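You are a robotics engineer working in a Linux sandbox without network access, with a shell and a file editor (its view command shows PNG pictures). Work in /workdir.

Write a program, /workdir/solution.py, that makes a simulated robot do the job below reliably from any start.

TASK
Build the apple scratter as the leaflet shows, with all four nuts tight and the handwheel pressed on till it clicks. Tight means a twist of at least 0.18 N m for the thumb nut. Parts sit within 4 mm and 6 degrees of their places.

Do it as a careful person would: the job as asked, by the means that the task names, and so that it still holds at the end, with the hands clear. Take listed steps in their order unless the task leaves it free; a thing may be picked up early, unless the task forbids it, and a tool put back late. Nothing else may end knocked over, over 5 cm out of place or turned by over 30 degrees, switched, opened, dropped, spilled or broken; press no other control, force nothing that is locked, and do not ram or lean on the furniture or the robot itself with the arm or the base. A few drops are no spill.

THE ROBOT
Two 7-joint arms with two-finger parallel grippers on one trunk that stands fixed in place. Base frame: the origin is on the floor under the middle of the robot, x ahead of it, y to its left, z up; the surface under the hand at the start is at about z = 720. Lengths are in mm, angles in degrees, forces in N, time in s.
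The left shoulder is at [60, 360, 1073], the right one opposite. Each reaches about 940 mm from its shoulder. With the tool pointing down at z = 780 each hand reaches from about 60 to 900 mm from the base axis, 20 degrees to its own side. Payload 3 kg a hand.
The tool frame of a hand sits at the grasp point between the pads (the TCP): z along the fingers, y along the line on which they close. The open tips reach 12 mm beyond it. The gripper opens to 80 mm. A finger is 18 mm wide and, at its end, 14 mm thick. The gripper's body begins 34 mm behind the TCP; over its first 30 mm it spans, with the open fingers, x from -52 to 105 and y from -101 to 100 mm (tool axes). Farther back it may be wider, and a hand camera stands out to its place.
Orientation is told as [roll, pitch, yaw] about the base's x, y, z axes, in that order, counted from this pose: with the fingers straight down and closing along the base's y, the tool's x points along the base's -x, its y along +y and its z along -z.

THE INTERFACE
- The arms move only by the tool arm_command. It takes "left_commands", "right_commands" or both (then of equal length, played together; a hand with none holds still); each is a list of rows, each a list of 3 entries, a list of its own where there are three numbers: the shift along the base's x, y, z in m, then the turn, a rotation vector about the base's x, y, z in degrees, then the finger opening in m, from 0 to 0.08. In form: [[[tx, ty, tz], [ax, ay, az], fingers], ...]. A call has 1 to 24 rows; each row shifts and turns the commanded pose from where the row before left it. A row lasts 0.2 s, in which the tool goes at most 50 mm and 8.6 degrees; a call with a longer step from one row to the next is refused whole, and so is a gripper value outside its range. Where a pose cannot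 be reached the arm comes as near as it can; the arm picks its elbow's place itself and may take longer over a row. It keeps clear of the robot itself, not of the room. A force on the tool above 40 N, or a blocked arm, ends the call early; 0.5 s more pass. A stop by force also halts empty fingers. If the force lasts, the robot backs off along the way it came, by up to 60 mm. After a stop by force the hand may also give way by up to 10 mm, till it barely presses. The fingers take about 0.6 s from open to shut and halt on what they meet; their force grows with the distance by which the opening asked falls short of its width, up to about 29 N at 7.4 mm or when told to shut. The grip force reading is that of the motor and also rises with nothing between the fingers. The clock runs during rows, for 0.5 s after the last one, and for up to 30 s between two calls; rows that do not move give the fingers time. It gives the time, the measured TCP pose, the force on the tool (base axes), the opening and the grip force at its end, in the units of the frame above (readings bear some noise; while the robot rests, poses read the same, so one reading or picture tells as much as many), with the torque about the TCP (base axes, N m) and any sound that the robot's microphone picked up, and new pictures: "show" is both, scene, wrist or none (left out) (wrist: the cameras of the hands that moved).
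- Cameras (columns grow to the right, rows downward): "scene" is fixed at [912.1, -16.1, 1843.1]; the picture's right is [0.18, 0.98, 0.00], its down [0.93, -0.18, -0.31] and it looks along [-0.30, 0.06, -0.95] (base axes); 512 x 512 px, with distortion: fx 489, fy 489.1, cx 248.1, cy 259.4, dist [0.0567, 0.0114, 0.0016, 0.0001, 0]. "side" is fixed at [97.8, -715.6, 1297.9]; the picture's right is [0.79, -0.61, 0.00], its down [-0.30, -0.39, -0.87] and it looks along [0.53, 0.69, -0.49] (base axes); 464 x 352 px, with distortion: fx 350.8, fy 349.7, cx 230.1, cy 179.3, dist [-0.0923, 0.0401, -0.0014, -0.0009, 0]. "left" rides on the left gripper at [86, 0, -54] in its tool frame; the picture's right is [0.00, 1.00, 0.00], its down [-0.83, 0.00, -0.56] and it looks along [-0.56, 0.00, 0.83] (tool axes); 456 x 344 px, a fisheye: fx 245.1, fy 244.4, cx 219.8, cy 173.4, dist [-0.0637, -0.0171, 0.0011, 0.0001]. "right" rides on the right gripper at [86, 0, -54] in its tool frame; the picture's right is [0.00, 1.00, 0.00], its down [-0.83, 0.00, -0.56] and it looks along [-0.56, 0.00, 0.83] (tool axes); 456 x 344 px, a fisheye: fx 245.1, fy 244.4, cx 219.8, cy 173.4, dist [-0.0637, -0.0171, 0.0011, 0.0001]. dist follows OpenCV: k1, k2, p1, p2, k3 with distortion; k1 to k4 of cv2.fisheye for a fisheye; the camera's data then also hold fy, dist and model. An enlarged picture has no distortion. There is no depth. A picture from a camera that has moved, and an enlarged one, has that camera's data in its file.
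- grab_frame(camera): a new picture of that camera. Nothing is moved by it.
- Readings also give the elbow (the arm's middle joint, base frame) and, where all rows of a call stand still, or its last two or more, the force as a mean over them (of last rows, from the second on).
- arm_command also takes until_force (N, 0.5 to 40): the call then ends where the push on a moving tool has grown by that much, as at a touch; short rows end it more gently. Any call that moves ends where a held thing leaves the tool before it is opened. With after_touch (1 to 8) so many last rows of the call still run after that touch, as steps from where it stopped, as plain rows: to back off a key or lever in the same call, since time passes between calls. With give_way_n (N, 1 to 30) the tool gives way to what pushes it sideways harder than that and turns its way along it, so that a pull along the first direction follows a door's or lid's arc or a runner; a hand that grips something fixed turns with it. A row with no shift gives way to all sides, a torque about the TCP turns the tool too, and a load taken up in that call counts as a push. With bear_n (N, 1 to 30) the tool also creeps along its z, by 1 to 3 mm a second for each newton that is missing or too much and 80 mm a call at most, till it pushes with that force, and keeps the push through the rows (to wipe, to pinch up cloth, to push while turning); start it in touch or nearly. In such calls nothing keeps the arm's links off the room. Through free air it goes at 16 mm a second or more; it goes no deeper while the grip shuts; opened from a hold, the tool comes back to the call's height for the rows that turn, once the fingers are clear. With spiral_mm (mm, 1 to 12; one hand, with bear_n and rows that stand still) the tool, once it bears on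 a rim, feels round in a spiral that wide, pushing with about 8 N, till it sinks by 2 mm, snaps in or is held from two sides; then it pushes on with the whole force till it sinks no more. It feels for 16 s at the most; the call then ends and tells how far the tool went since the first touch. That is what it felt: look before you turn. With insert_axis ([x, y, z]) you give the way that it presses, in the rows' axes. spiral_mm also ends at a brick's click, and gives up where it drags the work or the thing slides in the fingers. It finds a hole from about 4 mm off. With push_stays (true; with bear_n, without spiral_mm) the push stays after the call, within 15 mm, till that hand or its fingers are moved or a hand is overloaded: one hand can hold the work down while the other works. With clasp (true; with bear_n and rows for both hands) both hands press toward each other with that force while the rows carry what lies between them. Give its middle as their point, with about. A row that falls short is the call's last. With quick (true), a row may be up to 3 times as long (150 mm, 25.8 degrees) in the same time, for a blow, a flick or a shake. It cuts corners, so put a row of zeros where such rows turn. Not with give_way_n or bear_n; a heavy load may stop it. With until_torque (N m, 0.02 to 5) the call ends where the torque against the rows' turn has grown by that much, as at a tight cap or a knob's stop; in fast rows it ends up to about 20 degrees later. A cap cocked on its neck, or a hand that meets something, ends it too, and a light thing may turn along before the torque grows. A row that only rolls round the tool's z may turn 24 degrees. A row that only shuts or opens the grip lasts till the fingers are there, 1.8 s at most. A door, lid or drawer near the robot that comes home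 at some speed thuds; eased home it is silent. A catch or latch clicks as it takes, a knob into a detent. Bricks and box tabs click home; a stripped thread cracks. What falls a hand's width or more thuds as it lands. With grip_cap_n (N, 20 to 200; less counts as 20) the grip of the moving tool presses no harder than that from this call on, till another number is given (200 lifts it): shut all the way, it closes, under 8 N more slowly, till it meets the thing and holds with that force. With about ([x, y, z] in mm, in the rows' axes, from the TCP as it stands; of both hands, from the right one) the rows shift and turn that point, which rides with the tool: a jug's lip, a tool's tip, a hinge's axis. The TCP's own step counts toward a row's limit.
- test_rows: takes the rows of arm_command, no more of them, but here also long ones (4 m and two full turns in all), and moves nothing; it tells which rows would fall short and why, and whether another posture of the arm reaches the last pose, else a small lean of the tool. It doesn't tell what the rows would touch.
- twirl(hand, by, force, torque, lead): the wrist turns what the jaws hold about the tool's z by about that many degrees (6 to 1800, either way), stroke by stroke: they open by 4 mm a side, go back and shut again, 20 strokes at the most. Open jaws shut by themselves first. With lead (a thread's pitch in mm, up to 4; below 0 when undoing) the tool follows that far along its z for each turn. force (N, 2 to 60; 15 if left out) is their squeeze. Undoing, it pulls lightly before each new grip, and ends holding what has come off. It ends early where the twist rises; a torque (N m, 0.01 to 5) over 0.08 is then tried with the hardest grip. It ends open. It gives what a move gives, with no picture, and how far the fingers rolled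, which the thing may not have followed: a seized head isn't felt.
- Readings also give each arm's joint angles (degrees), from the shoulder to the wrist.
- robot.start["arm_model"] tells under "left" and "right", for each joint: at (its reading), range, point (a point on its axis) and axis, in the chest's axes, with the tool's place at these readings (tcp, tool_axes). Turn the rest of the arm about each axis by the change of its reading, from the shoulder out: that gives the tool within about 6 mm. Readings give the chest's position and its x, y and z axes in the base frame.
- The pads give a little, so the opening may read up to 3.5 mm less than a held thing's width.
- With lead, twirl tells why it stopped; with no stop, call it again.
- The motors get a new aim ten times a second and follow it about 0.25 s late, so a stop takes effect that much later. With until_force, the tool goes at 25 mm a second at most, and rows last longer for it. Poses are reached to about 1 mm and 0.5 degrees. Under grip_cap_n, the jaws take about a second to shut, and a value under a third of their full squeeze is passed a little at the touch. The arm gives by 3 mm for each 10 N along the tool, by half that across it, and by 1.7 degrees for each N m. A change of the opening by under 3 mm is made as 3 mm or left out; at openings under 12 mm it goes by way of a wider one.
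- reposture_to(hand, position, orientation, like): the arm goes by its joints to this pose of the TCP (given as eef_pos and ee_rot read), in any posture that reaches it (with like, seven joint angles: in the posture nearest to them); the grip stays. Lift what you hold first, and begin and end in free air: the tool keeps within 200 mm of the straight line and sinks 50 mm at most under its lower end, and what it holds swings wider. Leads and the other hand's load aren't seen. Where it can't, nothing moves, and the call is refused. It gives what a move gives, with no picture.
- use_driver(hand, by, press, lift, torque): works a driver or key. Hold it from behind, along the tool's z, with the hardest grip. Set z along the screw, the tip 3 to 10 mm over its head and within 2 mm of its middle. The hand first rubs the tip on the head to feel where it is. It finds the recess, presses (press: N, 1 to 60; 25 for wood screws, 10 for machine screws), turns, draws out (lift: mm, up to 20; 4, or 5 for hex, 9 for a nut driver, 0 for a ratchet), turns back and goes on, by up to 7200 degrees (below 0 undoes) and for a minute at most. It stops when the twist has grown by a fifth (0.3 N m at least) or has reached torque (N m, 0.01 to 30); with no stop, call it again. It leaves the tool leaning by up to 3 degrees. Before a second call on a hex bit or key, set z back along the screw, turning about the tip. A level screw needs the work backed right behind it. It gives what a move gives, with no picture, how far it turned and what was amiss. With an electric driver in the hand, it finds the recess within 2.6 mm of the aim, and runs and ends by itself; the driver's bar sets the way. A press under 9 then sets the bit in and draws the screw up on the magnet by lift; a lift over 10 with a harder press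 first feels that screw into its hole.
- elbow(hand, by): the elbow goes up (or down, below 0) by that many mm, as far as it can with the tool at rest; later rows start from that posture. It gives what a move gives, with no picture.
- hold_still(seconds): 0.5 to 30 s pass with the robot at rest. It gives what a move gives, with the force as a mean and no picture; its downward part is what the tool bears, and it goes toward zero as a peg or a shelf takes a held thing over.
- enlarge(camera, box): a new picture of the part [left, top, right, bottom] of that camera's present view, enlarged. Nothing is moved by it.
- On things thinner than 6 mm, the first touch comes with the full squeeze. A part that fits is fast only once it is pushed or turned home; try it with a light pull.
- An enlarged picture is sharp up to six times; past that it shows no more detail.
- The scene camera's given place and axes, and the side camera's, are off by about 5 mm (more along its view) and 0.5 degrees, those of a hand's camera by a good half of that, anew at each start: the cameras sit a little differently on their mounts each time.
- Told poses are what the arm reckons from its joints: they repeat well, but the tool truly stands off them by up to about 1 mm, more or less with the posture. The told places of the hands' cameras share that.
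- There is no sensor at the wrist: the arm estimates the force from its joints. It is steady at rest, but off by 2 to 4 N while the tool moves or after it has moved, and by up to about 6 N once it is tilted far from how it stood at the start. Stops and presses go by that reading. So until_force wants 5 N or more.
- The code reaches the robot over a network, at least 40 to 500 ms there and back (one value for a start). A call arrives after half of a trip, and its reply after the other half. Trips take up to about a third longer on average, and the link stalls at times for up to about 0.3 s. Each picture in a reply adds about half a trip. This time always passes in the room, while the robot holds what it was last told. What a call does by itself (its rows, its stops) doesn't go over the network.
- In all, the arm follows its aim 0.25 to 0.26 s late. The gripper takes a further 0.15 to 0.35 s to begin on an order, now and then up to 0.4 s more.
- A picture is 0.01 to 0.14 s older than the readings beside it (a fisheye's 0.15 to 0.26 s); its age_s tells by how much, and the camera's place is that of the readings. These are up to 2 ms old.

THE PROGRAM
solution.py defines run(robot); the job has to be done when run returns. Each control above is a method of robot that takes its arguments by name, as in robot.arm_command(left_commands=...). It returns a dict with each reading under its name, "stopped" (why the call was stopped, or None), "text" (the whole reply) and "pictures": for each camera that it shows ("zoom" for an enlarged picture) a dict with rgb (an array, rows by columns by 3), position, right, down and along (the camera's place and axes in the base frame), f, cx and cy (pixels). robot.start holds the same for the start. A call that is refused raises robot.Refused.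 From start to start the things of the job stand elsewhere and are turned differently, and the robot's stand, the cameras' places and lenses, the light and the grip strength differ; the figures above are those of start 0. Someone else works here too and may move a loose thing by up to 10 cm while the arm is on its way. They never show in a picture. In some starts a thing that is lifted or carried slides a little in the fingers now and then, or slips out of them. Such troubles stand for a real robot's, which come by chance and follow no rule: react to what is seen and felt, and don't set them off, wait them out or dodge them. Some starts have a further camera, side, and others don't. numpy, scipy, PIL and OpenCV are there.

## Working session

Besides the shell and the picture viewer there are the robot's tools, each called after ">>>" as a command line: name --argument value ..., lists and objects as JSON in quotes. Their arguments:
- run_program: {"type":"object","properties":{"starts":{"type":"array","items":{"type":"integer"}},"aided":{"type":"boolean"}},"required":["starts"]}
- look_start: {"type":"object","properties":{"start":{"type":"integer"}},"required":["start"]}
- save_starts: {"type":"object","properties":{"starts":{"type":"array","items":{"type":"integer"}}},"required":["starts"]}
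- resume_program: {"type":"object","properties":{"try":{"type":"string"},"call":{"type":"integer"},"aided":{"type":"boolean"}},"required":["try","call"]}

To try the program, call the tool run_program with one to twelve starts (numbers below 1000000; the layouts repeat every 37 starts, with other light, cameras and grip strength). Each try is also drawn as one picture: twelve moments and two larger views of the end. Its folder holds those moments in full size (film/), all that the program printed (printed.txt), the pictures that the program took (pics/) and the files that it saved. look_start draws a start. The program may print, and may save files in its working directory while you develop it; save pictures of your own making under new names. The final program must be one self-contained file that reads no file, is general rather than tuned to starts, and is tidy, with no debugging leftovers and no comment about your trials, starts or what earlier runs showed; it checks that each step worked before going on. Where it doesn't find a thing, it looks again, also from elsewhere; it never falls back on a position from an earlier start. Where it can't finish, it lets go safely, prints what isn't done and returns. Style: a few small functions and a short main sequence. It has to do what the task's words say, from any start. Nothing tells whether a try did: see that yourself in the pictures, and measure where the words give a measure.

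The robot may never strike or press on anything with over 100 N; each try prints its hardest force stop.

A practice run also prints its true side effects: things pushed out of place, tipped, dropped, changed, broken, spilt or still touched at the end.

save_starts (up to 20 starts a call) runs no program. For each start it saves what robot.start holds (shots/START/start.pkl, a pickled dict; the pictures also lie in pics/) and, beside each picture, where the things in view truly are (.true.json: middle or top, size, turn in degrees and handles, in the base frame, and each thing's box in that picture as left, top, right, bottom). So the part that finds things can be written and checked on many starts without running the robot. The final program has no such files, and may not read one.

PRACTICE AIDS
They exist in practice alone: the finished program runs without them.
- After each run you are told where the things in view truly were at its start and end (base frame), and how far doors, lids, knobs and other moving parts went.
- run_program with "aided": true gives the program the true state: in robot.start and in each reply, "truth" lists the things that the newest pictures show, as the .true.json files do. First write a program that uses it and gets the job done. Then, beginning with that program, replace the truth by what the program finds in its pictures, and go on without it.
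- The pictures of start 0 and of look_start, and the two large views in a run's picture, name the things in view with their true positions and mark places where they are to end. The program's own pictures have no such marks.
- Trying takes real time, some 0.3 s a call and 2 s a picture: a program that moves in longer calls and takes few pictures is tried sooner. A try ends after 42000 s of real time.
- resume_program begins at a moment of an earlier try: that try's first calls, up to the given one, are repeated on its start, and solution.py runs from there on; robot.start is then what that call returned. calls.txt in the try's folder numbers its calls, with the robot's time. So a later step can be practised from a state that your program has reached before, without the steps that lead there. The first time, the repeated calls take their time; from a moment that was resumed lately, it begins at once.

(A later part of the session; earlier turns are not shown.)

```bash
cd /workdir; cat > tab.py <<'E'
import json,glob,pickle,collections
import numpy as np
rows=collections.defaultdict(list)
for i in range(37):
    seen={}
    for f in glob.glob(f'shots/{i}/pics/*.true.json'):
        for t in json.load(open(f))['things']:
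            seen[(t['name'],tuple(t['centre']))]=t
    for (n,c),t in seen.items(): rows[n].append((i,c,t['yaw'],t['tilt'],tuple(t['size']),tuple(t['foot_top_z']),[k for k in t if k not in('name','centre','size','yaw','tilt','foot_top_z','box')]))
for n,r in rows.items():
    c=np.array([x[1] for x in r]); y=np.array([x[2] for x in r])
    print(n,len(r),'min',c.min(0),'max',c.max(0),'sizes',set(x[4] for x in r),'tilt',set(x[3] for x in r),'z',set(x[5] for x in r), set(tuple(x[6]) for x in r))
    print('   yaws',sorted(y.astype(int).tolist()))
for i in range(37):
    s=pickle.load(open(f'shots/{i}/start.pkl','rb'))
    print(i,s['left_eef_pos'],s['left_ee_rot'],s['right_eef_pos'],s['right_ee_rot'],s['chest position'],list(s['pictures']),[(p['rgb'].shape[:2],p['f']) for p in s['pictures'].values()], s['pictures']['scene']['position'])
E
python3 tab.py
```

```text
scratter base 37 min [ 384. -100.  801.] max [686. 115. 801.] sizes {(164.0, 210.0, 161.0)} tilt {0} z {(720.0, 881.0)} {()}
   yaws [-114, -102, -99, -95, -95, -95, -94, -93, -92, -92, -92, -92, -92, -91, -91, -91, -90, -90, -90, -90, -89, -89, -88, -88, -87, -87, -86, -86, -85, -85, -85, -84, -84, -83, -82, -78, 77]
pulp dish 37 min [353.  97. 735.] max [768. 616. 735.] sizes {(85.0, 125.0, 30.0)} tilt {0} z {(720.0, 750.0)} {()}
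   yaws [-150, -128, -125, -123, -121, -109, -101, -91, -83, -65, -61, -59, -40, -11, 0, 4, 8, 20, 24, 27, 55, 65, 69, 74, 76, 93, 97, 122, 126, 130, 132, 140, 141, 143, 170, 178, 180]
oak cheek 74 min [476.  23. 770.] max [695. 306. 770.] sizes {(20.0, 190.0, 100.0)} tilt {0} z {(720.0, 820.0)} {()}
   yaws [-100, -97, -96, -95, -95, -94, -94, -93, -93, -93, -93, -93, -93, -92, -92, -91, -90, -90, -90, -90, -89, -89, -89, -89, -88, -88, -87, -87, -87, -87, -86, -84, -83, -83, -80, -80, -79, 75, 81, 81, 81, 83, 83, 85, 85, 85, 86, 87, 88, 88, 88, 89, 89, 90, 90, 90, 90, 91, 91, 91, 92, 92, 92, 92, 92, 93, 94, 95, 95, 96, 97, 97, 101, 108]
top rail 74 min [ 291. -378.  731.] max [854. 113. 731.] sizes {(20.0, 190.0, 22.0)} tilt {0} z {(720.0, 742.0)} {()}
   yaws [-171, -163, -160, -159, -107, -105, -101, -98, -98, -97, -96, -96, -94, -94, -93, -92, -92, -92, -92, -92, -91, -91, -90, -90, -90, -90, -90, -90, -89, -89, -89, -89, -88, -88, -87, -87, -82, -82, -79, -78, -78, -77, -77, -70, -64, -60, -50, -48, -46, -33, -6, -3, -2, 2, 2, 2, 10, 23, 52, 53, 88, 88, 90, 97, 108, 114, 148, 157, 164, 165, 167, 170, 175, 178]
bronze bush 74 min [ 310. -461.  733.] max [850. 187. 733.] sizes {(26.0, 32.0, 26.0)} tilt {0} z {(720.0, 746.0)} {()}
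   yaws [-177, -174, -174, -172, -172, -166, -161, -150, -149, -145, -134, -129, -128, -122, -120, -116, -108, -104, -94, -93, -85, -83, -82, -82, -81, -75, -68, -63, -61, -56, -46, -38, -35, -34, -34, -22, -20, -20, -15, -14, -12, -6, -2, 11, 14, 19, 21, 32, 40, 40, 47, 57, 60, 60, 69, 72, 105, 122, 125, 129, 132, 135, 136, 138, 145, 151, 155, 157, 160, 162, 162, 168, 172, 178]
breast board 74 min [550. 160. 768.] max [650. 400. 768.] sizes {(107.0, 8.0, 80.0)} tilt {0} z {(728.0, 808.0)} {()}
   yaws [0, 0, 0, 0, 0, 0, 0, 0, 0, 0, 0, 0, 0, 0, 0, 0, 0, 0, 0, 0, 0, 0, 0, 0, 0, 0, 0, 0, 0, 0, 0, 0, 0, 0, 0, 0, 0, 0, 0, 0, 0, 0, 0, 0, 0, 0, 0, 0, 0, 0, 0, 0, 0, 0, 0, 0, 0, 0, 0, 0, 0, 0, 0, 0, 0, 0, 0, 0, 0, 0, 0, 0, 0, 0]
studded drum 37 min [741. 109. 758.] max [841. 309. 758.] sizes {(57.0, 57.0, 188.0)} tilt {90} z {(724.0, 791.0)} {()}
   yaws [180, 180, 180, 180, 180, 180, 180, 180, 180, 180, 180, 180, 180, 180, 180, 180, 180, 180, 180, 180, 180, 180, 180, 180, 180, 180, 180, 180, 180, 180, 180, 180, 180, 180, 180, 180, 180]
green hopper 37 min [ 525. -548.  751.] max [ 764. -188.  751.] sizes {(142.0, 190.0, 62.0)} tilt {0} z {(720.0, 782.0)} {()}
   yaws [-172, -170, -126, -92, -83, -68, -20, -20, -17, -12, -10, -9, -7, -6, -2, -2, -1, -1, -1, 0, 2, 4, 5, 7, 10, 14, 18, 19, 21, 27, 30, 35, 89, 89, 150, 162, 171]
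thumb nut 148 min [ 379. -357.  731.] max [914. 414. 731.] sizes {(28.0, 28.0, 22.0)} tilt {0} z {(720.0, 742.0)} {()}
   yaws [-176, -176, -175, -172, -169, -164, -163, -163, -161, -161, -156, -155, -150, -148, -144, -139, -133, -131, -126, -126, -121, -121, -121, -118, -113, -107, -106, -105, -99, -98, -93, -92, -91, -91, -87, -87, -83, -82, -81, -79, -77, -76, -76, -71, -69, -68, -68, -68, -68, -65, -64, -58, -49, -46, -44, -40, -40, -39, -25, -24, -24, -20, -17, -16, -15, -12, -12, -10, -9, -7, -5, -3, -3, -1, -1, 3, 3, 10, 10, 13, 14, 15, 16, 17, 17, 17, 20, 28, 29, 31, 41, 45, 46, 46, 48, 49, 54, 56, 61, 63, 69, 69, 71, 71, 72, 75, 75, 76, 79, 88, 88, 91, 92, 93, 93, 94, 96, 99, 99, 100, 102, 113, 113, 115, 116, 118, 122, 122, 126, 131, 133, 135, 137, 144, 146, 146, 152, 156, 157, 158, 161, 171, 171, 172, 177, 179, 180, 180]
0 [536.5, 208.3, 997.3] [0.0, 0.0, 0.0] [626.4, -214.8, 1024.5] [0.1, 0.0, 0.0] [0.2, 0.0, 1073.0] ['scene', 'right', 'left', 'side'] [((512, 512), 489.0), ((344, 456), 245.1), ((344, 456), 245.1), ((352, 464), 350.8)] [ 912.1  -16.1 1843.1]
1 [563.8, 252.2, 1068.0] [0.0, 0.0, 0.0] [584.5, -337.2, 1009.0] [0.0, 0.0, 0.0] [0.0, -0.0, 1073.0] ['scene', 'right', 'left', 'side'] [((512, 512), 500.2), ((344, 456), 245.1), ((344, 456), 245.1), ((352, 464), 404.0)] [ 350.2  -89.3 1871.8]
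2 [565.0, 233.3, 1009.5] [0.0, 0.0, 0.0] [632.1, -286.5, 1040.6] [0.0, -0.2, 0.1] [-0.0, 0.0, 1073.1] ['scene', 'right', 'left', 'side'] [((512, 512), 430.0), ((344, 456), 245.1), ((344, 456), 245.1), ((352, 464), 359.5)] [ 775.2   67.  1902.1]
3 [535.9, 199.0, 1027.3] [0.0, 0.0, 0.0] [633.9, -292.0, 1045.7] [0.0, 0.0, 0.0] [-0.1, 0.2, 1073.0] ['scene', 'right', 'left', 'side'] [((512, 512), 479.7), ((344, 456), 245.1), ((344, 456), 245.1), ((352, 464), 381.0)] [ 824.6    6.8 1868.7]
4 [493.7, 244.9, 983.7] [0.0, 0.0, -0.1] [510.3, -200.1, 1029.2] [0.1, 0.0, -0.1] [0.2, -0.0, 1073.1] ['scene', 'right', 'left', 'side'] [((512, 512), 470.8), ((344, 456), 245.1), ((344, 456), 245.1), ((352, 464), 430.7)] [ 459.1  365.4 1819.4]
5 [544.3, 228.2, 1003.9] [0.0, 0.0, 0.0] [538.6, -267.1, 982.8] [0.0, 0.0, 0.0] [0.1, -0.1, 1072.8] ['scene', 'right', 'left', 'side'] [((512, 512), 466.9), ((344, 456), 245.1), ((344, 456), 245.1), ((352, 464), 430.7)] [ 814.3  372.6 1857.1]
6 [482.2, 222.7, 1046.1] [0.0, 0.0, 0.1] [605.8, -207.9, 1047.1] [0.0, 0.0, -0.1] [0.1, 0.1, 1073.0] ['scene', 'right', 'left', 'side'] [((512, 512), 497.2), ((344, 456), 245.1), ((344, 456), 245.1), ((352, 464), 430.7)] [ 665.2  383.6 1875.2]
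7 [560.3, 152.8, 1043.3] [0.0, 0.1, 0.0] [506.6, -249.2, 974.5] [0.0, 0.0, -0.1] [-0.0, -0.0, 1073.0] ['scene', 'right', 'left', 'side'] [((512, 512), 484.8), ((344, 456), 245.1), ((344, 456), 245.1), ((352, 464), 399.4)] [ 717.5  -90.1 1898.6]
8 [480.6, 66.3, 1012.5] [0.0, 0.0, 0.0] [555.5, -289.2, 1040.4] [0.0, -0.1, 0.0] [0.0, -0.1, 1073.1] ['scene', 'right', 'left', 'side'] [((512, 512), 426.9), ((344, 456), 245.1), ((344, 456), 245.1), ((352, 464), 430.7)] [ 335.9   43.  1944.2]
9 [518.6, 195.0, 1030.5] [0.0, 0.0, -0.1] [597.2, -270.4, 1031.8] [0.0, 0.0, 0.0] [0.2, 0.1, 1072.8] ['scene', 'right', 'left', 'side'] [((512, 512), 455.7), ((344, 456), 245.1), ((344, 456), 245.1), ((352, 464), 430.7)] [ 849.7  115.3 1910.1]
10 [511.9, 153.3, 1000.8] [0.0, 0.0, 0.0] [607.2, -296.5, 997.0] [0.0, 0.0, -0.1] [-0.3, 0.1, 1073.0] ['scene', 'right', 'left', 'side'] [((512, 512), 442.7), ((344, 456), 245.1), ((344, 456), 245.1), ((352, 464), 430.7)] [ 597.5  106.4 1941.8]
11 [502.2, 226.5, 1028.1] [0.0, -0.1, 0.0] [525.5, -313.3, 963.9] [0.0, 0.1, 0.0] [-0.2, -0.1, 1073.0] ['scene', 'right', 'left', 'side'] [((512, 512), 464.8), ((344, 456), 245.1), ((344, 456), 245.1), ((352, 464), 430.7)] [ 276.  -241.7 1793.3]
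12 [615.0, 127.5, 1025.7] [0.0, 0.0, -0.1] [438.6, -293.3, 1052.3] [0.0, 0.0, 0.0] [-0.1, 0.1, 1073.1] ['scene', 'right', 'left', 'side'] [((512, 512), 455.2), ((344, 456), 245.1), ((344, 456), 245.1), ((352, 464), 373.5)] [ 775.3  100.  1861.1]
13 [576.1, 328.6, 1064.7] [0.0, 0.0, -0.1] [583.4, -143.7, 1021.5] [0.0, 0.0, 0.0] [-0.1, 0.1, 1073.1] ['scene', 'right', 'left', 'side'] [((512, 512), 457.1), ((344, 456), 245.1), ((344, 456), 245.1), ((352, 464), 387.4)] [ 726.7  138.9 1907.7]
14 [605.8, 286.8, 1064.3] [0.1, -0.1, -0.1] [480.7, -218.1, 1004.2] [0.0, 0.0, 0.0] [-0.1, 0.2, 1073.1] ['scene', 'right', 'left', 'side'] [((512, 512), 438.2), ((344, 456), 245.1), ((344, 456), 245.1), ((352, 464), 429.9)] [ 826.2  -43.1 1876.1]
15 [541.2, 255.3, 1049.8] [0.0, 0.0, 0.0] [514.0, -181.3, 1012.4] [0.0, 0.0, 0.0] [0.1, 0.1, 1073.0] ['scene', 'right', 'left', 'side'] [((512, 512), 505.4), ((344, 456), 245.1), ((344, 456), 245.1), ((352, 464), 430.7)] [ 452.2 -109.6 1837.5]
16 [572.0, 285.4, 1018.9] [0.0, 0.0, 0.0] [603.9, -233.4, 1034.3] [-0.1, 0.1, 0.1] [0.1, 0.0, 1073.0] ['scene', 'right', 'left', 'side'] [((512, 512), 481.7), ((344, 456), 245.1), ((344, 456), 245.1), ((352, 464), 430.7)] [ 283.3  -19.3 1915.9]
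17 [668.1, 184.3, 992.1] [0.0, 0.0, -0.1] [457.5, -284.5, 1055.8] [0.0, 0.0, -0.1] [0.0, -0.0, 1072.8] ['scene', 'right', 'left', 'side'] [((512, 512), 507.8), ((344, 456), 245.1), ((344, 456), 245.1), ((352, 464), 423.2)] [ 668.  -275.4 1874. ]
18 [519.4, 258.1, 977.9] [0.0, 0.0, 0.1] [627.2, -181.0, 988.0] [0.0, 0.0, 0.0] [-0.1, 0.2, 1073.0] ['scene', 'right', 'left', 'side'] [((512, 512), 494.7), ((344, 456), 245.1), ((344, 456), 245.1), ((352, 464), 339.3)] [ 281.6  407.6 1887.2]
19 [544.7, 203.1, 1040.7] [0.0, 0.0, 0.0] [567.8, -158.5, 1033.3] [-0.1, 0.0, 0.0] [-0.0, -0.1, 1073.1] ['scene', 'right', 'left', 'side'] [((512, 512), 476.1), ((344, 456), 245.1), ((344, 456), 245.1), ((352, 464), 430.7)] [ 759.3 -267.7 1816.3]
20 [526.6, 207.1, 968.6] [0.0, 0.0, -0.1] [501.9, -279.4, 1043.3] [0.0, 0.0, 0.0] [-0.0, 0.2, 1073.0] ['scene', 'right', 'left', 'side'] [((512, 512), 513.7), ((344, 456), 245.1), ((344, 456), 245.1), ((352, 464), 403.6)] [ 833.1   11.9 1915.7]
21 [576.0, 166.2, 982.0] [0.0, 0.1, 0.1] [512.8, -288.4, 1058.7] [0.1, -0.1, 0.0] [-0.0, 0.0, 1072.9] ['scene', 'right', 'left', 'side'] [((512, 512), 491.2), ((344, 456), 245.1), ((344, 456), 245.1), ((352, 464), 430.7)] [ 183.8  -20.6 1841.8]
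22 [574.8, 208.2, 974.6] [0.0, 0.0, 0.0] [567.4, -205.9, 990.3] [0.0, 0.0, 0.0] [0.1, 0.0, 1073.0] ['scene', 'right', 'left', 'side'] [((512, 512), 697.9), ((344, 456), 245.1), ((344, 456), 245.1), ((352, 464), 359.6)] [  64.3 1335.4 1799.2]
23 [637.4, 246.1, 1033.4] [0.0, 0.0, 0.0] [529.4, -196.6, 1050.8] [0.0, 0.0, -0.1] [0.0, -0.1, 1073.0] ['scene', 'right', 'left', 'side'] [((512, 512), 477.2), ((344, 456), 245.1), ((344, 456), 245.1), ((352, 464), 389.8)] [ 274.9 -172.6 1845.3]
24 [564.5, 252.3, 963.6] [0.0, 0.0, -0.1] [501.2, -182.3, 976.7] [0.0, 0.0, -0.1] [0.2, -0.1, 1073.0] ['scene', 'right', 'left', 'side'] [((512, 512), 477.8), ((344, 456), 245.1), ((344, 456), 245.1), ((352, 464), 430.7)] [ 744.6  365.3 1846.2]
25 [578.0, 213.3, 1010.9] [0.0, 0.0, 0.0] [556.6, -269.3, 994.5] [0.0, 0.1, -0.1] [-0.1, 0.0, 1073.0] ['scene', 'right', 'left', 'side'] [((512, 512), 459.8), ((344, 456), 245.1), ((344, 456), 245.1), ((352, 464), 411.5)] [ 314.3 -183.5 1807.6]
26 [594.8, 211.5, 1065.0] [0.0, -0.2, -0.3] [451.6, -264.0, 1069.7] [0.0, 0.0, -0.1] [0.1, 0.1, 1072.9] ['scene', 'right', 'left', 'side'] [((512, 512), 430.6), ((344, 456), 245.1), ((344, 456), 245.1), ((352, 464), 402.4)] [ 460.9 -274.4 1827.6]
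27 [539.5, 173.3, 1053.4] [0.0, 0.0, 0.0] [476.1, -321.3, 1010.4] [0.0, 0.1, 0.0] [0.0, 0.0, 1073.0] ['scene', 'right', 'left', 'side'] [((512, 512), 455.4), ((344, 456), 245.1), ((344, 456), 245.1), ((352, 464), 430.7)] [ 641.4 -254.9 1891.7]
28 [550.2, 226.3, 976.8] [0.0, 0.0, 0.0] [506.7, -231.3, 983.9] [0.0, 0.0, 0.1] [0.1, 0.1, 1073.0] ['scene', 'right', 'left', 'side'] [((512, 512), 453.9), ((344, 456), 245.1), ((344, 456), 245.1), ((352, 464), 430.7)] [ 797.9  331.4 1870.3]
29 [621.9, 292.3, 963.9] [-0.1, 0.1, 0.1] [624.1, -233.7, 1056.4] [0.0, 0.0, 0.0] [-0.1, -0.1, 1072.9] ['scene', 'right', 'left', 'side'] [((512, 512), 474.1), ((344, 456), 245.1), ((344, 456), 245.1), ((352, 464), 396.1)] [ 700.8   87.6 1892.3]
30 [520.2, 192.1, 975.5] [0.0, 0.0, 0.0] [509.6, -211.1, 976.6] [0.0, 0.0, -0.1] [-0.1, 0.0, 1073.1] ['scene', 'right', 'left', 'side'] [((512, 512), 511.5), ((344, 456), 245.1), ((344, 456), 245.1), ((352, 464), 410.9)] [ 750.8  184.1 1774.8]
31 [518.6, 219.5, 1042.7] [0.0, 0.0, -0.1] [485.1, -202.6, 963.1] [0.0, 0.1, -0.1] [0.1, 0.0, 1073.2] ['scene', 'right', 'left', 'side'] [((512, 512), 484.7), ((344, 456), 245.1), ((344, 456), 245.1), ((352, 464), 430.7)] [ 771.    71.9 1935.8]
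32 [535.0, 98.3, 987.2] [0.1, 0.0, 0.1] [493.2, -309.8, 982.0] [0.0, 0.0, 0.0] [-0.1, 0.1, 1073.1] ['scene', 'right', 'left', 'side'] [((512, 512), 488.0), ((344, 456), 245.1), ((344, 456), 245.1), ((352, 464), 430.7)] [ 675.6   18.1 1949.2]
33 [545.6, 127.3, 970.2] [0.0, 0.1, -0.1] [621.9, -269.3, 1051.2] [0.0, 0.0, 0.0] [0.1, -0.1, 1073.0] ['scene', 'right', 'left', 'side'] [((512, 512), 564.5), ((344, 456), 245.1), ((344, 456), 245.1), ((352, 464), 386.2)] [ 432.   121.5 1850. ]
34 [624.0, 181.1, 1037.1] [0.0, 0.0, 0.0] [595.1, -252.4, 1039.3] [0.0, 0.0, -0.1] [0.0, 0.1, 1073.0] ['scene', 'right', 'left', 'side'] [((512, 512), 515.4), ((344, 456), 245.1), ((344, 456), 245.1), ((352, 464), 430.7)] [ 677.6  -37.1 1911.3]
35 [585.6, 107.5, 975.8] [0.0, -0.1, -0.1] [520.3, -261.7, 983.3] [0.0, 0.0, 0.0] [-0.2, 0.0, 1072.9] ['scene', 'right', 'left', 'side'] [((512, 512), 486.6), ((344, 456), 245.1), ((344, 456), 245.1), ((352, 464), 388.0)] [ 899.4   49.  1873.8]
36 [509.6, 220.2, 1028.5] [0.0, 0.0, 0.0] [639.2, -201.7, 968.0] [0.0, 0.0, 0.0] [-0.0, 0.0, 1073.0] ['scene', 'right', 'left', 'side'] [((512, 512), 430.5), ((344, 456), 245.1), ((344, 456), 245.1), ((352, 464), 430.7)] [ 754.5  281.7 1864.1]
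```

```bash
cd /workdir; cat > solution.py <<'E'
import numpy as np, cv2, pickle
from scipy.spatial.transform import Rotation as Rot
def run(robot):
    print([m for m in dir(robot) if not m.startswith('_')])
    def sv(name,r,cam='zoom'):
        p=r['pictures'][cam]
        cv2.imwrite(name+'.png',p['rgb'][:,:,::-1])
        print(name,{k:(v if k!='rgb' else v.shape) for k,v in p.items()})
    r=robot.enlarge(camera='scene',box=[175,15,395,190]); sv('leaf_scene',r); print(r['text'])
    # right hand to in front of the leaflet
    p=np.array(robot.start['right_eef_pos'])
    goal=np.array([760,0,1000.])
    p2=np.array(robot.start['left_eef_pos'])
    n=10
    d=(goal-p)/n/1000
    r=robot.arm_command(right_commands=[[d.tolist(),[0,-3,0],0.08]]*n,left_commands=[[[0,0.02,0],[0,0,0],0.08]]*n,show='both')
    print(r['text']); print(r.keys())
    sv('leaf_right',r,'right')
    for i,(x,y) in enumerate([(110,10),(220,10),(110,90),(220,90),(110,170),(220,170)]):
        r=robot.enlarge(camera='right',box=[x,y,x+120,y+90]); sv(f'leaf_z{i}',r)
E
```

```text
(no output)
```

>>> run_program --starts '[1]' --aided true

```text
start 1: the program ran to its end; ended at 4 s after 8 calls; force stops 0; side effects: none; picture: runs/003_start1/film.png
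truly, at the start (base frame, mm): scratter base middle [550.0, 1.0, 801.0], turned -78.0 degrees; pulp dish middle [655.0, 433.0, 735.0], turned -121.0 degrees; oak cheek middle [555.0, 154.0, 770.0], turned -93.0 degrees; top rail middle [546.0, -150.0, 731.0], turned -90.0 degrees; bronze bush middle [355.0, -71.0, 733.0], turned -122.0 degrees; oak cheek middle [575.0, 206.0, 770.0], turned 92.0 degrees; top rail middle [628.0, -227.0, 731.0], turned -94.0 degrees; bronze bush middle [486.0, -286.0, 733.0], turned -120.0 degrees; breast board middle [550.0, 300.0, 768.0], turned 0.0 degrees; breast board middle [550.0, 260.0, 768.0], turned 0.0 degrees; studded drum middle [741.0, 209.0, 758.0], turned 180.0 degrees; green hopper middle [525.0, -425.0, 751.0], turned 89.0 degrees; thumb nut middle [721.0, -57.0, 731.0], turned -161.0 degrees; thumb nut middle [849.0, 239.0, 731.0], turned -64.0 degrees; thumb nut middle [589.0, -292.0, 731.0], turned -79.0 degrees; thumb nut middle [794.0, -46.0, 731.0], turned -93.0 degrees
truly, at the end (base frame, mm): scratter base middle [550.0, 1.0, 801.0], turned -78.0 degrees; pulp dish middle [655.0, 433.0, 735.0], turned -121.0 degrees; oak cheek middle [555.0, 154.0, 770.0], turned -93.0 degrees; top rail middle [546.0, -150.0, 731.0], turned -90.0 degrees; bronze bush middle [355.0, -71.0, 733.0], turned -122.0 degrees; oak cheek middle [575.0, 206.0, 770.0], turned 92.0 degrees; top rail middle [628.0, -227.0, 731.0], turned -94.0 degrees; bronze bush middle [486.0, -286.0, 733.0], turned -120.0 degrees; breast board middle [550.0, 300.0, 768.0], turned 0.0 degrees; breast board middle [550.0, 260.0, 768.0], turned 0.0 degrees; studded drum middle [741.0, 209.0, 758.0], turned 180.0 degrees; green hopper middle [525.0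, -425.0, 751.0], turned 89.0 degrees; thumb nut middle [721.0, -57.0, 731.0], turned -161.0 degrees; thumb nut middle [849.0, 239.0, 731.0], turned -64.0 degrees; thumb nut middle [589.0, -292.0, 731.0], turned -79.0 degrees; thumb nut middle [794.0, -46.0, 731.0], turned -93.0 degrees
1.0, 0.0002, -0.0001], [-0.0002, 1.0, -0.0002], [0.0001, 0.0002, 1.0]]
dict_keys(['stopped', 'text', 'time_s', 'left_eef_pos', 'left_ee_rot', 'left_force', 'left_ft_torque', 'left_finger_gap', 'left_grip_force', 'left_joint angles', 'left_elbow', 'right_eef_pos', 'right_ee_rot', 'right_force', 'right_ft_torque', 'right_finger_gap', 'right_grip_force', 'right_joint angles', 'right_elbow', "left joints allow a turn about the tool's z of", "right joints allow a turn about the tool's z of", 'chest position', 'chest axes', 'truth', 'pictures'])
leaf_right {'position': array([6.5780e+02, 9.0000e-01, 1.0037e+03]), 'right': array([4.5e-03, 1.0e+00, 2.0e-04]), 'down': array([ 0.435 , -0.0021,  0.9005]), 'along': array([ 0.9004, -0.004 , -0.435 ]), 'f': 245.1, 'cx': 219.8, 'cy': 173.4, 'fy': 244.4, 'dist': array([-0.0637, -0.0171,  0.0011,  0.0001]), 'model': 'fisheye', 'age_s': 0.194, 'rgb': (344, 456, 3)}
leaf_z0 {'position': array([ 6.5800e+02, -1.0000e+00,  1.0043e+03]), 'right': array([5.1e-03, 1.0e+00, 8.0e-04]), 'down': array([ 0.4333, -0.003 ,  0.9013]), 'along': array([ 0.9013, -0.0043, -0.4333]), 'f': 663.6, 'cx': 421.4, 'cy': 645.9, 'age_s': 0.168, 'rgb': (456, 456, 3)}
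leaf_z1 {'position': array([ 658. ,   -1.3, 1004.2]), 'right': array([0.0052, 1.    , 0.001 ]), 'down': array([ 0.4333, -0.0032,  0.9012]), 'along': array([ 0.9012, -0.0042, -0.4333]), 'f': 635.9, 'cx': -0.6, 'cy': 638.0, 'age_s': 0.196, 'rgb': (456, 456, 3)}
leaf_z2 {'position': array([ 658. ,   -1.3, 1004.1]), 'right': array([5.2e-03, 1.0e+00, 9.0e-04]), 'down': array([ 0.4334, -0.0031,  0.9012]), 'along': array([ 0.9012, -0.0043, -0.4334]), 'f': 813.0, 'cx': 420.2, 'cy': 375.9, 'age_s': 0.2, 'rgb': (456, 456, 3)}
leaf_z3 {'position': array([ 658. ,   -1.4, 1004.1]), 'right': array([5.2e-03, 1.0e+00, 8.0e-04]), 'down': array([ 0.4335, -0.0031,  0.9011]), 'along': array([ 0.9011, -0.0044, -0.4335]), 'f': 789.4, 'cx': -0.6, 'cy': 374.8, 'age_s': 0.174, 'rgb': (456, 456, 3)}
leaf_z4 {'position': array([ 658. ,   -1.4, 1004.1]), 'right': array([5.2e-03, 1.0e+00, 7.0e-04]), 'down': array([ 0.4336, -0.003 ,  0.9011]), 'along': array([ 0.9011, -0.0044, -0.4336]), 'f': 809.6, 'cx': 420.3, 'cy': 67.5, 'age_s': 0.188, 'rgb': (456, 456, 3)}
leaf_z5 {'position': array([ 658. ,   -1.4, 1004.1]), 'right': array([5.3e-03, 1.0e+00, 7.0e-04]), 'down': array([ 0.4336, -0.003 ,  0.9011]), 'along': array([ 0.9011, -0.0044, -0.4336]), 'f': 785.5, 'cx': -0.6, 'cy': 69.1, 'age_s': 0.195, 'rgb': (456, 456, 3)}
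```

```bash
cd /workdir; ls -R runs/003_start1; cat runs/003_start1/printed.txt | head -80 | cut -c1-300; cat runs/003_start1/calls.txt
```

```text
runs/003_start1:
calls.txt
film
film.png
leaf_right.png
leaf_scene.png
leaf_z0.png
leaf_z1.png
leaf_z2.png
leaf_z3.png
leaf_z4.png
leaf_z5.png
pics
printed.txt
solution.py

runs/003_start1/film:
00_0s.png
01_0s.png
02_0s.png
03_3s.png
04_3s.png
05_3s.png
06_3s.png
07_3s.png
08_3s.png
09_4s.png
10_4s.png
11_4s.png

runs/003_start1/pics:
000_left.json
000_left.png
000_right.json
000_right.png
000_scene.json
000_scene.png
000_side.json
000_side.png
001_zoom.json
001_zoom.png
002_left.json
002_left.png
002_right.json
002_right.png
002_scene.json
002_scene.png
003_zoom.json
003_zoom.png
004_zoom.json
004_zoom.png
005_zoom.json
005_zoom.png
006_zoom.json
006_zoom.png
007_zoom.json
007_zoom.png
008_zoom.json
008_zoom.png
['Refused', 'start']
leaf_scene {'position': array([ 350.2,  -89.3, 1871.8]), 'right': array([ 0.2337, -0.9723,  0.    ]), 'down': array([-0.9493, -0.2281, -0.2162]), 'along': array([ 0.2102,  0.0505, -0.9764]), 'f': 1169.3, 'cx': 170.5, 'cy': 611.3, 'age_s': 0.072, 'rgb': (512, 512, 3)}
2.34 times; it has an f, cx and cy of its own
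time_s: 2.9
left_eef_pos: [563.5, 452.5, 1067.9]
left_ee_rot: [0.0, 0.0, 0.0]
left_force: [0.7, 0.3, 0.3]
left_ft_torque: [-0.1, 0.03, -0.32]
left_finger_gap: 80.0
left_grip_force: 0.1
left_joint angles: [-2.8, -5.9, -7.4, 125.8, -0.9, 60.0, -9.7]
left_elbow: [107.9, 373.1, 1396.1]
right_eef_pos: [760.1, 1.9, 998.9]
right_ee_rot: [-0.1, -30.0, -0.2]
right_force: [1.3, -0.6, -2.3]
right_ft_torque: [0.15, 0.04, -0.17]
right_finger_gap: 80.0
right_grip_force: 0.0
right_joint angles: [29.1, 35.6, -0.6, 86.4, -25.2, 33.8, 47.0]
right_elbow: [280.1, -237.9, 1282.1]
left joints allow a turn about the tool's z of: [200.0, -130.0]
right joints allow a turn about the tool's z of: [110.0, -270.0]
chest position: [0.1, 0.2, 1073.0]
chest axes: [[1.0, 0.0002, -0.0001], [-0.0002, 1.0, -0.0002], [0.0001, 0.0002, 1.0]]
dict_keys(['stopped', 'text', 'time_s', 'left_eef_pos', 'left_ee_rot', 'left_force', 'left_ft_torque', 'left_finger_gap', 'left_grip_force', 'left_joint angles', 'left_elbow', 'right_eef_pos', 'right_ee_rot', 'right_force', 'right_ft_torque', 'right_finger_gap', 'right_grip_force', 'right_joint angl
leaf_right {'position': array([6.5780e+02, 9.0000e-01, 1.0037e+03]), 'right': array([4.5e-03, 1.0e+00, 2.0e-04]), 'down': array([ 0.435 , -0.0021,  0.9005]), 'along': array([ 0.9004, -0.004 , -0.435 ]), 'f': 245.1, 'cx': 219.8, 'cy': 173.4, 'fy': 244.4, 'dist': array([-0.0637, -0.0171,  0.0011,  0.0
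leaf_z0 {'position': array([ 6.5800e+02, -1.0000e+00,  1.0043e+03]), 'right': array([5.1e-03, 1.0e+00, 8.0e-04]), 'down': array([ 0.4333, -0.003 ,  0.9013]), 'along': array([ 0.9013, -0.0043, -0.4333]), 'f': 663.6, 'cx': 421.4, 'cy': 645.9, 'age_s': 0.168, 'rgb': (456, 456, 3)}
leaf_z1 {'position': array([ 658. ,   -1.3, 1004.2]), 'right': array([0.0052, 1.    , 0.001 ]), 'down': array([ 0.4333, -0.0032,  0.9012]), 'along': array([ 0.9012, -0.0042, -0.4333]), 'f': 635.9, 'cx': -0.6, 'cy': 638.0, 'age_s': 0.196, 'rgb': (456, 456, 3)}
leaf_z2 {'position': array([ 658. ,   -1.3, 1004.1]), 'right': array([5.2e-03, 1.0e+00, 9.0e-04]), 'down': array([ 0.4334, -0.0031,  0.9012]), 'along': array([ 0.9012, -0.0043, -0.4334]), 'f': 813.0, 'cx': 420.2, 'cy': 375.9, 'age_s': 0.2, 'rgb': (456, 456, 3)}
leaf_z3 {'position': array([ 658. ,   -1.4, 1004.1]), 'right': array([5.2e-03, 1.0e+00, 8.0e-04]), 'down': array([ 0.4335, -0.0031,  0.9011]), 'along': array([ 0.9011, -0.0044, -0.4335]), 'f': 789.4, 'cx': -0.6, 'cy': 374.8, 'age_s': 0.174, 'rgb': (456, 456, 3)}
leaf_z4 {'position': array([ 658. ,   -1.4, 1004.1]), 'right': array([5.2e-03, 1.0e+00, 7.0e-04]), 'down': array([ 0.4336, -0.003 ,  0.9011]), 'along': array([ 0.9011, -0.0044, -0.4336]), 'f': 809.6, 'cx': 420.3, 'cy': 67.5, 'age_s': 0.188, 'rgb': (456, 456, 3)}
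leaf_z5 {'position': array([ 658. ,   -1.4, 1004.1]), 'right': array([5.3e-03, 1.0e+00, 7.0e-04]), 'down': array([ 0.4336, -0.003 ,  0.9011]), 'along': array([ 0.9011, -0.0044, -0.4336]), 'f': 785.5, 'cx': -0.6, 'cy': 69.1, 'age_s': 0.195, 'rgb': (456, 456, 3)}
1 0.1 s enlarge
2 2.9 s arm_command
3 3.1 s enlarge
4 3.3 s enlarge
5 3.5 s enlarge
6 3.6 s enlarge
7 3.8 s enlarge
8 3.9 s enlarge
```

View /workdir/runs/003_start1/leaf_scene.png

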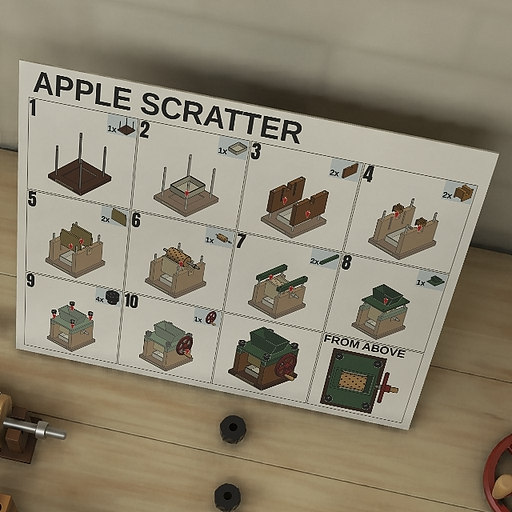

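```bash
cd /workdir; cat > mont.py <<'E'
import sys,cv2,numpy as np
# usage: mont.py out cols scale files...
out,cols,sc=sys.argv[1],int(sys.argv[2]),float(sys.argv[3]); fs=sys.argv[4:]
ims=[cv2.imread(f) for f in fs]
ims=[cv2.resize(i,None,fx=sc,fy=sc,interpolation=cv2.INTER_CUBIC if sc>1 else cv2.INTER_AREA) for i in ims]
H=max(i.shape[0] for i in ims);W=max(i.shape[1] for i in ims)
o=np.zeros((H*((len(ims)+cols-1)//cols),W*cols,3),np.uint8)
for k,i in enumerate(ims):
    y,x=k//cols*H,k%cols*W
    o[y:y+i.shape[0],x:x+i.shape[1]]=i
    cv2.putText(o,fs[k].split('/')[-1][:-4],(x+3,y+14),0,0.45,(0,255,255),1)
cv2.imwrite(out,o)
E
python3 mont.py /tmp/a.png 2 1 runs/003_start1/leaf_z*.png
```

```text
(no output)
```

View /tmp/a.png

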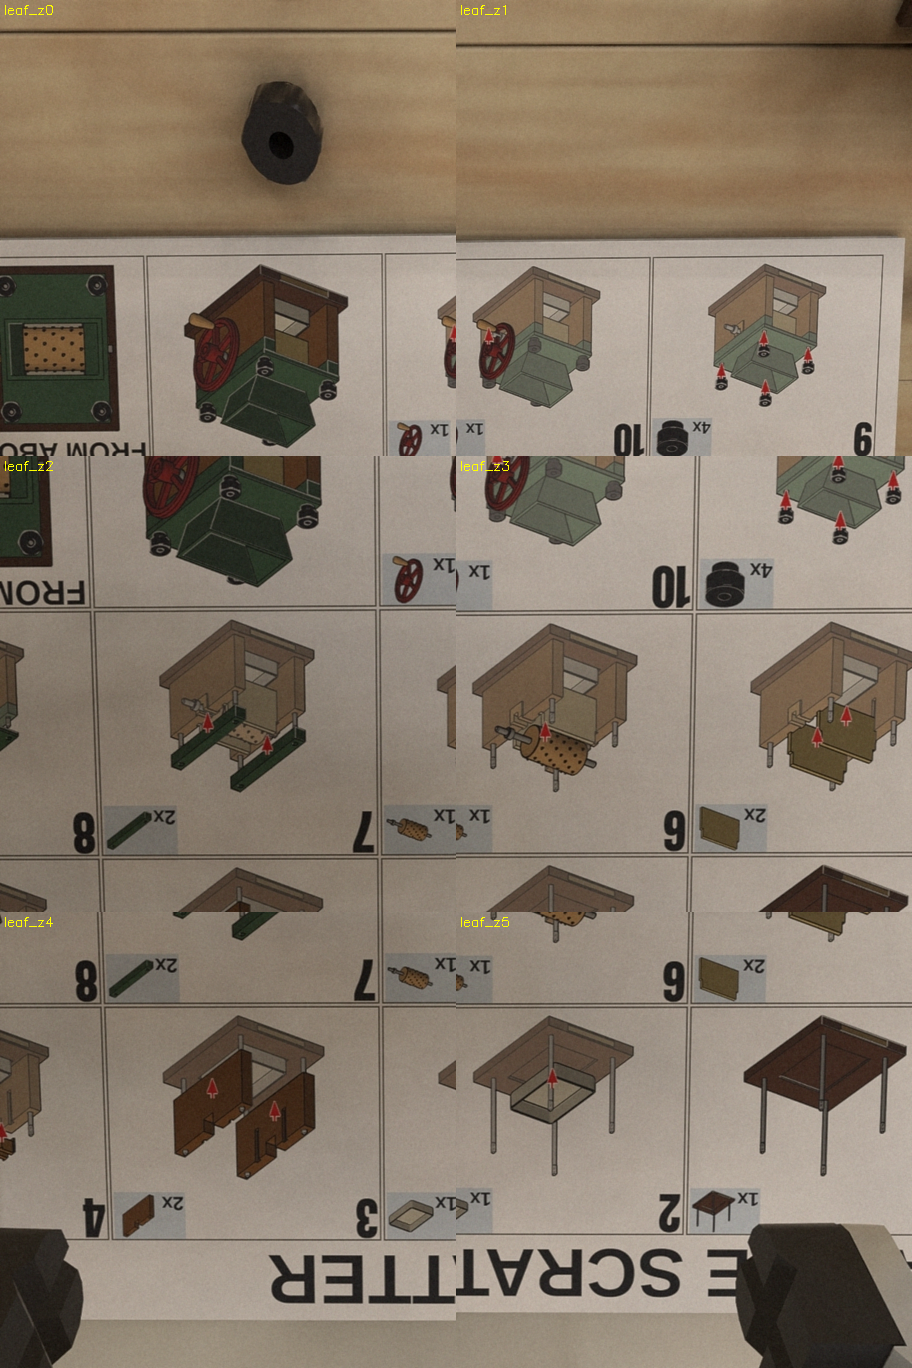

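```bash
cd /workdir; mkdir -p dev; cat > dev/xlib.py <<'E'
import numpy as np, cv2, pickle, time
from scipy.spatial.transform import Rotation as Rot
R0=np.diag([-1.,1,-1])
def rpy(r,p,y): return Rot.from_euler('xyz',[r,p,y],degrees=True).as_matrix()@R0
CAM_P=np.array([86.,0,-54]); 
def project(p,X):
    X=np.atleast_2d(np.asarray(X,float))-p['position']
    x,y,z=X@p['right'],X@p['down'],X@p['along']
    fy=p.get('fy',p['f'])
    if p.get('model')=='fisheye':
        r=np.hypot(x,y)+1e-9; th=np.arctan2(r,z); k=p['dist']
        d=th*(1+k[0]*th**2+k[1]*th**4+k[2]*th**6+k[3]*th**8)
        a,b=d*x/r,d*y/r
    else:
        a,b=x/z,y/z
        if 'dist' in p:
            k=p['dist']; r2=a*a+b*b; g=1+k[0]*r2+k[1]*r2**2+k[4]*r2**3
            a,b=a*g+2*k[2]*a*b+k[3]*(r2+2*a*a), b*g+k[2]*(r2+2*b*b)+2*k[3]*a*b
    return np.c_[p['f']*a+p['cx'],fy*b+p['cy']]
class X:
    def __init__(s,robot):
        s.r=robot; s.last=robot.start; s.gap={'left':80,'right':80}; s.pics=dict(robot.start['pictures']); s.truth={}
        s.note(robot.start)
    def note(s,r):
        if 'left_eef_pos' in r: s.last=r
        s.pics.update(r.get('pictures') or {})
        if r.get('truth'): s.truth=r['truth']
        return r
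    def pose(s,h): return np.array(s.last[h+'_eef_pos']),rpy(*s.last[h+'_ee_rot'])
    def move(s,h,p=None,R=None,gap=None,step=40,turn=8,rest=2,**kw):
        p0,Q=s.pose(h)
        p=p0 if p is None else np.asarray(p,float); R=Q if R is None else R
        if gap is not None: s.gap[h]=gap
        d=p-p0; w=Rot.from_matrix(R@Q.T).as_rotvec(degrees=True)
        n=int(max(1,np.ceil(np.linalg.norm(d)/step),np.ceil(np.linalg.norm(w)/turn)))
        rows=[[(d/n/1000).tolist(),(w/n).tolist(),s.gap[h]/1000]]*n+[[[0,0,0],[0,0,0],s.gap[h]/1000]]*rest
        while rows:
            r=s.note(s.r.arm_command(**{h+'_commands':rows[:24]},**kw)); rows=rows[24:]
            if r['stopped']: print('stopped',r['stopped']); break
        return r
    def cam_to(s,h,target,dist,yaw,pitch):
        R=rpy(0,pitch,yaw)
        al=R@np.array([-0.5624,0,0.8269])
        p=np.asarray(target)-al*dist-R@CAM_P
        r=s.move(h,p,R,rest=4)
        print('cam_to',h,p.round(0),'err',(s.pose(h)[0]-p).round(1))
    def zoom(s,h,target,rad,name=None):
        if h in('left','right'):
            p,R=s.pose(h); c=dict(s.r.start['pictures'][h]); 
            c.update(position=p+R@CAM_P,right=R@[0,1,0],down=R@[-0.8269,0,-0.5624],along=R@[-0.5624,0,0.8269])
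        else: c=s.r.start['pictures'][h]
        u,v=project(c,target)[0]; k=rad*c['f']/np.linalg.norm(np.asarray(target)-c['position'])
        H,W=c['rgb'].shape[:2]
        box=[int(max(0,u-k)),int(max(0,v-k)),int(min(W,u+k)),int(min(H,v+k))]
        r=s.note(s.r.enlarge(camera=h,box=box))
        if name: 
            cv2.imwrite(name+'.png',r['pictures']['zoom']['rgb'][:,:,::-1]); pickle.dump(r['pictures']['zoom'],open(name+'.pkl','wb'))
        return r
E
cat > dev/e2.py <<'E'
def run(robot):
    x=X(robot)
    x.move('left',[560,450,1070],rpy(0,0,0))
    x.move('right',[760,0,1000],rpy(0,-30,0),rest=6)
    for j,v in enumerate([72,135,200]):
        for i,u in enumerate([100,170,240,312]):
            r=robot.enlarge(camera='right',box=[u-40,v-40,u+40,v+40]); cv2.imwrite(f'L{j}{i}.png',r['pictures']['zoom']['rgb'][::-1,::-1,::-1])
    x.move('right',[560,-300,1050],rpy(0,0,0))
    T=dict(base=([550,1,780],'right',130),dish=([655,433,735],'left',85),cheek=([565,180,780],'left',120),board=([550,280,770],'left',85),drum=([741,209,758],'left',110),
       rail=([546,-150,731],'right',110),bush=([355,-71,733],'right',30),bush2=([486,-286,733],'right',30),hop=([525,-425,751],'right',130),nut=([721,-57,731],'right',30),wheel=([755,-368,735],'right',75))
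    for n,(c,h,rad) in T.items():
        x.zoom('scene',c,rad*1.3,n+'_s')
        x.zoom('side',c,rad*1.3,n+'_d')
    for hh in('left','right'):
      for n,(c,h,rad) in T.items():
        if h!=hh: continue
        d=max(300,rad*2.6) if rad>40 else 200
        if n=='base': d=330
        for k,(yaw,pitch) in enumerate([(0,34),(0,-10),(60,-10),(-60,-10)]):
            x.move(h,x.pose(h)[0]*[1,1,0]+[0,0,1020])
            R=rpy(0,pitch,yaw); al=R@np.array([-0.5624,0,0.8269]); p=np.asarray(c)-al*d-R@CAM_P
            if p[2]<930:
                d2=d+(930-p[2])/-al[2]
            else: d2=d
            x.cam_to(h,c,d2,yaw,pitch)
            x.zoom(h,c,rad,f'{n}_{k}')
      x.move(hh,[500,450 if hh=='left' else -400,1070],rpy(0,0,0))
E
cat dev/xlib.py dev/e2.py > solution.py
```

```text
(no output)
```

>>> run_program --starts '[1]' --aided true

```text
start 1: the program ran to its end; ended at 238 s after 171 calls; force stops 0; side effects: none; picture: runs/004_start1/film.png
truly, at the start (base frame, mm): scratter base middle [550.0, 1.0, 801.0], turned -78.0 degrees; pulp dish middle [655.0, 433.0, 735.0], turned -121.0 degrees; oak cheek middle [555.0, 154.0, 770.0], turned -93.0 degrees; top rail middle [546.0, -150.0, 731.0], turned -90.0 degrees; bronze bush middle [355.0, -71.0, 733.0], turned -122.0 degrees; oak cheek middle [575.0, 206.0, 770.0], turned 92.0 degrees; top rail middle [628.0, -227.0, 731.0], turned -94.0 degrees; bronze bush middle [486.0, -286.0, 733.0], turned -120.0 degrees; breast board middle [550.0, 300.0, 768.0], turned 0.0 degrees; breast board middle [550.0, 260.0, 768.0], turned 0.0 degrees; studded drum middle [741.0, 209.0, 758.0], turned 180.0 degrees; green hopper middle [525.0, -425.0, 751.0], turned 89.0 degrees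; thumb nut middle [721.0, -57.0, 731.0], turned -161.0 degrees; thumb nut middle [849.0, 239.0, 731.0], turned -64.0 degrees; thumb nut middle [589.0, -292.0, 731.0], turned -79.0 degrees; thumb nut middle [794.0, -46.0, 731.0], turned -93.0 degrees
truly, at the end (base frame, mm): scratter base middle [550.0, 1.0, 801.0], turned -78.0 degrees; pulp dish middle [655.0, 433.0, 735.0], turned -121.0 degrees; oak cheek middle [555.0, 154.0, 770.0], turned -93.0 degrees; top rail middle [546.0, -150.0, 731.0], turned -90.0 degrees; bronze bush middle [355.0, -71.0, 733.0], turned -122.0 degrees; oak cheek middle [575.0, 206.0, 770.0], turned 92.0 degrees; top rail middle [628.0, -227.0, 731.0], turned -94.0 degrees; bronze bush middle [486.0, -286.0, 733.0], turned -120.0 degrees; breast board middle [550.0, 300.0, 768.0], turned 0.0 degrees; breast board middle [550.0, 260.0, 768.0], turned 0.0 degrees; studded drum middle [741.0, 209.0, 758.0], turned 180.0 degrees; green hopper middle [525.0, -425.0, 751.0], turned 89.0 degrees; thumb nut middle [721.0, -57.0, 731.0], turned -161.0 degrees; thumb nut middle [849.0, 239.0, 731.0], turned -64.0 degrees; thumb nut middle [589.0, -292.0, 731.0], turned -79.0 degrees; thumb nut middle [794.0, -46.0, 731.0], turned -93.0 degrees
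cam_to left [695. 433. 942.] err [ 0.6 -0.3  0.4]
cam_to left [522. 433. 930.] err [0.  0.2 0.2]
cam_to left [589. 318. 930.] err [0.8 0.1 0.2]
cam_to left [589. 548. 930.] err [ 0.1 -1.3 -0.5]
cam_to left [605. 180. 999.] err [-0.5 -0.9  0.6]
cam_to left [441. 180. 965.] err [-0.5  0.8 -0.7]
cam_to left [503.  73. 965.] err [-0.  -0.3 -0.4]
cam_to left [503. 287. 965.] err [ 0.5  0.7 -0.7]
cam_to left [590. 280. 977.] err [ 0.3  0.6 -0.5]
cam_to left [435. 280. 947.] err [-0.   0.  -0.6]
cam_to left [492. 180. 947.] err [0.1 0.  0.1]
cam_to left [492. 380. 947.] err [ 0.2  0.8 -0.5]
cam_to left [781. 209. 965.] err [-43.2  24.    7.4]
cam_to left [626. 209. 935.] err [-0.1 -0.2 -0.5]
cam_to left [683. 109. 935.] err [ 0.2 -0.1 -0.6]
cam_to left [683. 309. 935.] err [ 0.4 -0.3  0.5]
cam_to right [5.900e+02 1.000e+00 1.017e+03] err [-0.3 -0.7 -0.2]
cam_to right [414.   1. 978.] err [-0.4  0.1  0.8]
cam_to right [ 482. -117.  978.] err [0.  0.7 0.4]
cam_to right [482. 119. 978.] err [ 0.3  0.  -0.6]
cam_to right [ 586. -150.  938.] err [ 0.6  0.1 -0.7]
cam_to right [ 409. -150.  930.] err [-0.4  0.2 -0.4]
cam_to right [ 478. -268.  930.] err [ 0.5 -0.2 -0.4]
cam_to right [478. -32. 930.] err [0.3 0.1 0.3]
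cam_to right [395. -71. 930.] err [0.8 0.5 0.2]
cam_to right [220. -71. 930.] err [ 0.4 -0.1  0.1]
cam_to right [ 288. -188.  930.] err [ 0.9  1.  -0.6]
cam_to right [288.  46. 930.] err [ 0.5 -1.   0.6]
cam_to right [ 526. -286.  930.] err [-0.7  0.9  0.4]
cam_to right [ 351. -286.  930.] err [ 0.2 -0.2 -0.1]
cam_to right [ 419. -403.  930.] err [ 0.3  1.1 -0.9]
cam_to right [ 419. -169.  930.] err [ 0.5 -0.6  0.2]
cam_to right [ 565. -425.  996.] err [-1.1  0.1  0.1]
cam_to right [ 383. -425.  955.] err [ 0.2  0.4 -0.5]
cam_to right [ 454. -548.  955.] err [ 0.5 -0.3 -0.1]
cam_to right [ 454. -302.  955.] err [ 0.3  0.4 -0.9]
cam_to right [761. -57. 930.] err [-49.4 -40.2  15.1]
cam_to right [584. -57. 930.] err [ 0.5  0.1 -0.8]
cam_to right [ 653. -175.  930.] err [ 0.3  0.5 -1.3]
cam_to right [653.  61. 930.] err [ 0.6  0.4 -0.1]
cam_to right [ 795. -368.  942.] err [-34.8 101.6  18.7]
cam_to right [ 622. -368.  930.] err [0.1 0.  0.2]
cam_to right [ 689. -483.  930.] err [-0.1 -0.1 -0.9]
cam_to right [ 689. -253.  930.] err [0.1 0.4 0.9]
```

```bash
cd /workdir; R=runs/004_start1; python3 mont.py /tmp/a.png 4 0.9 $R/L2*.png $R/L1*.png $R/L0*.png
```

```text
(no output)
```

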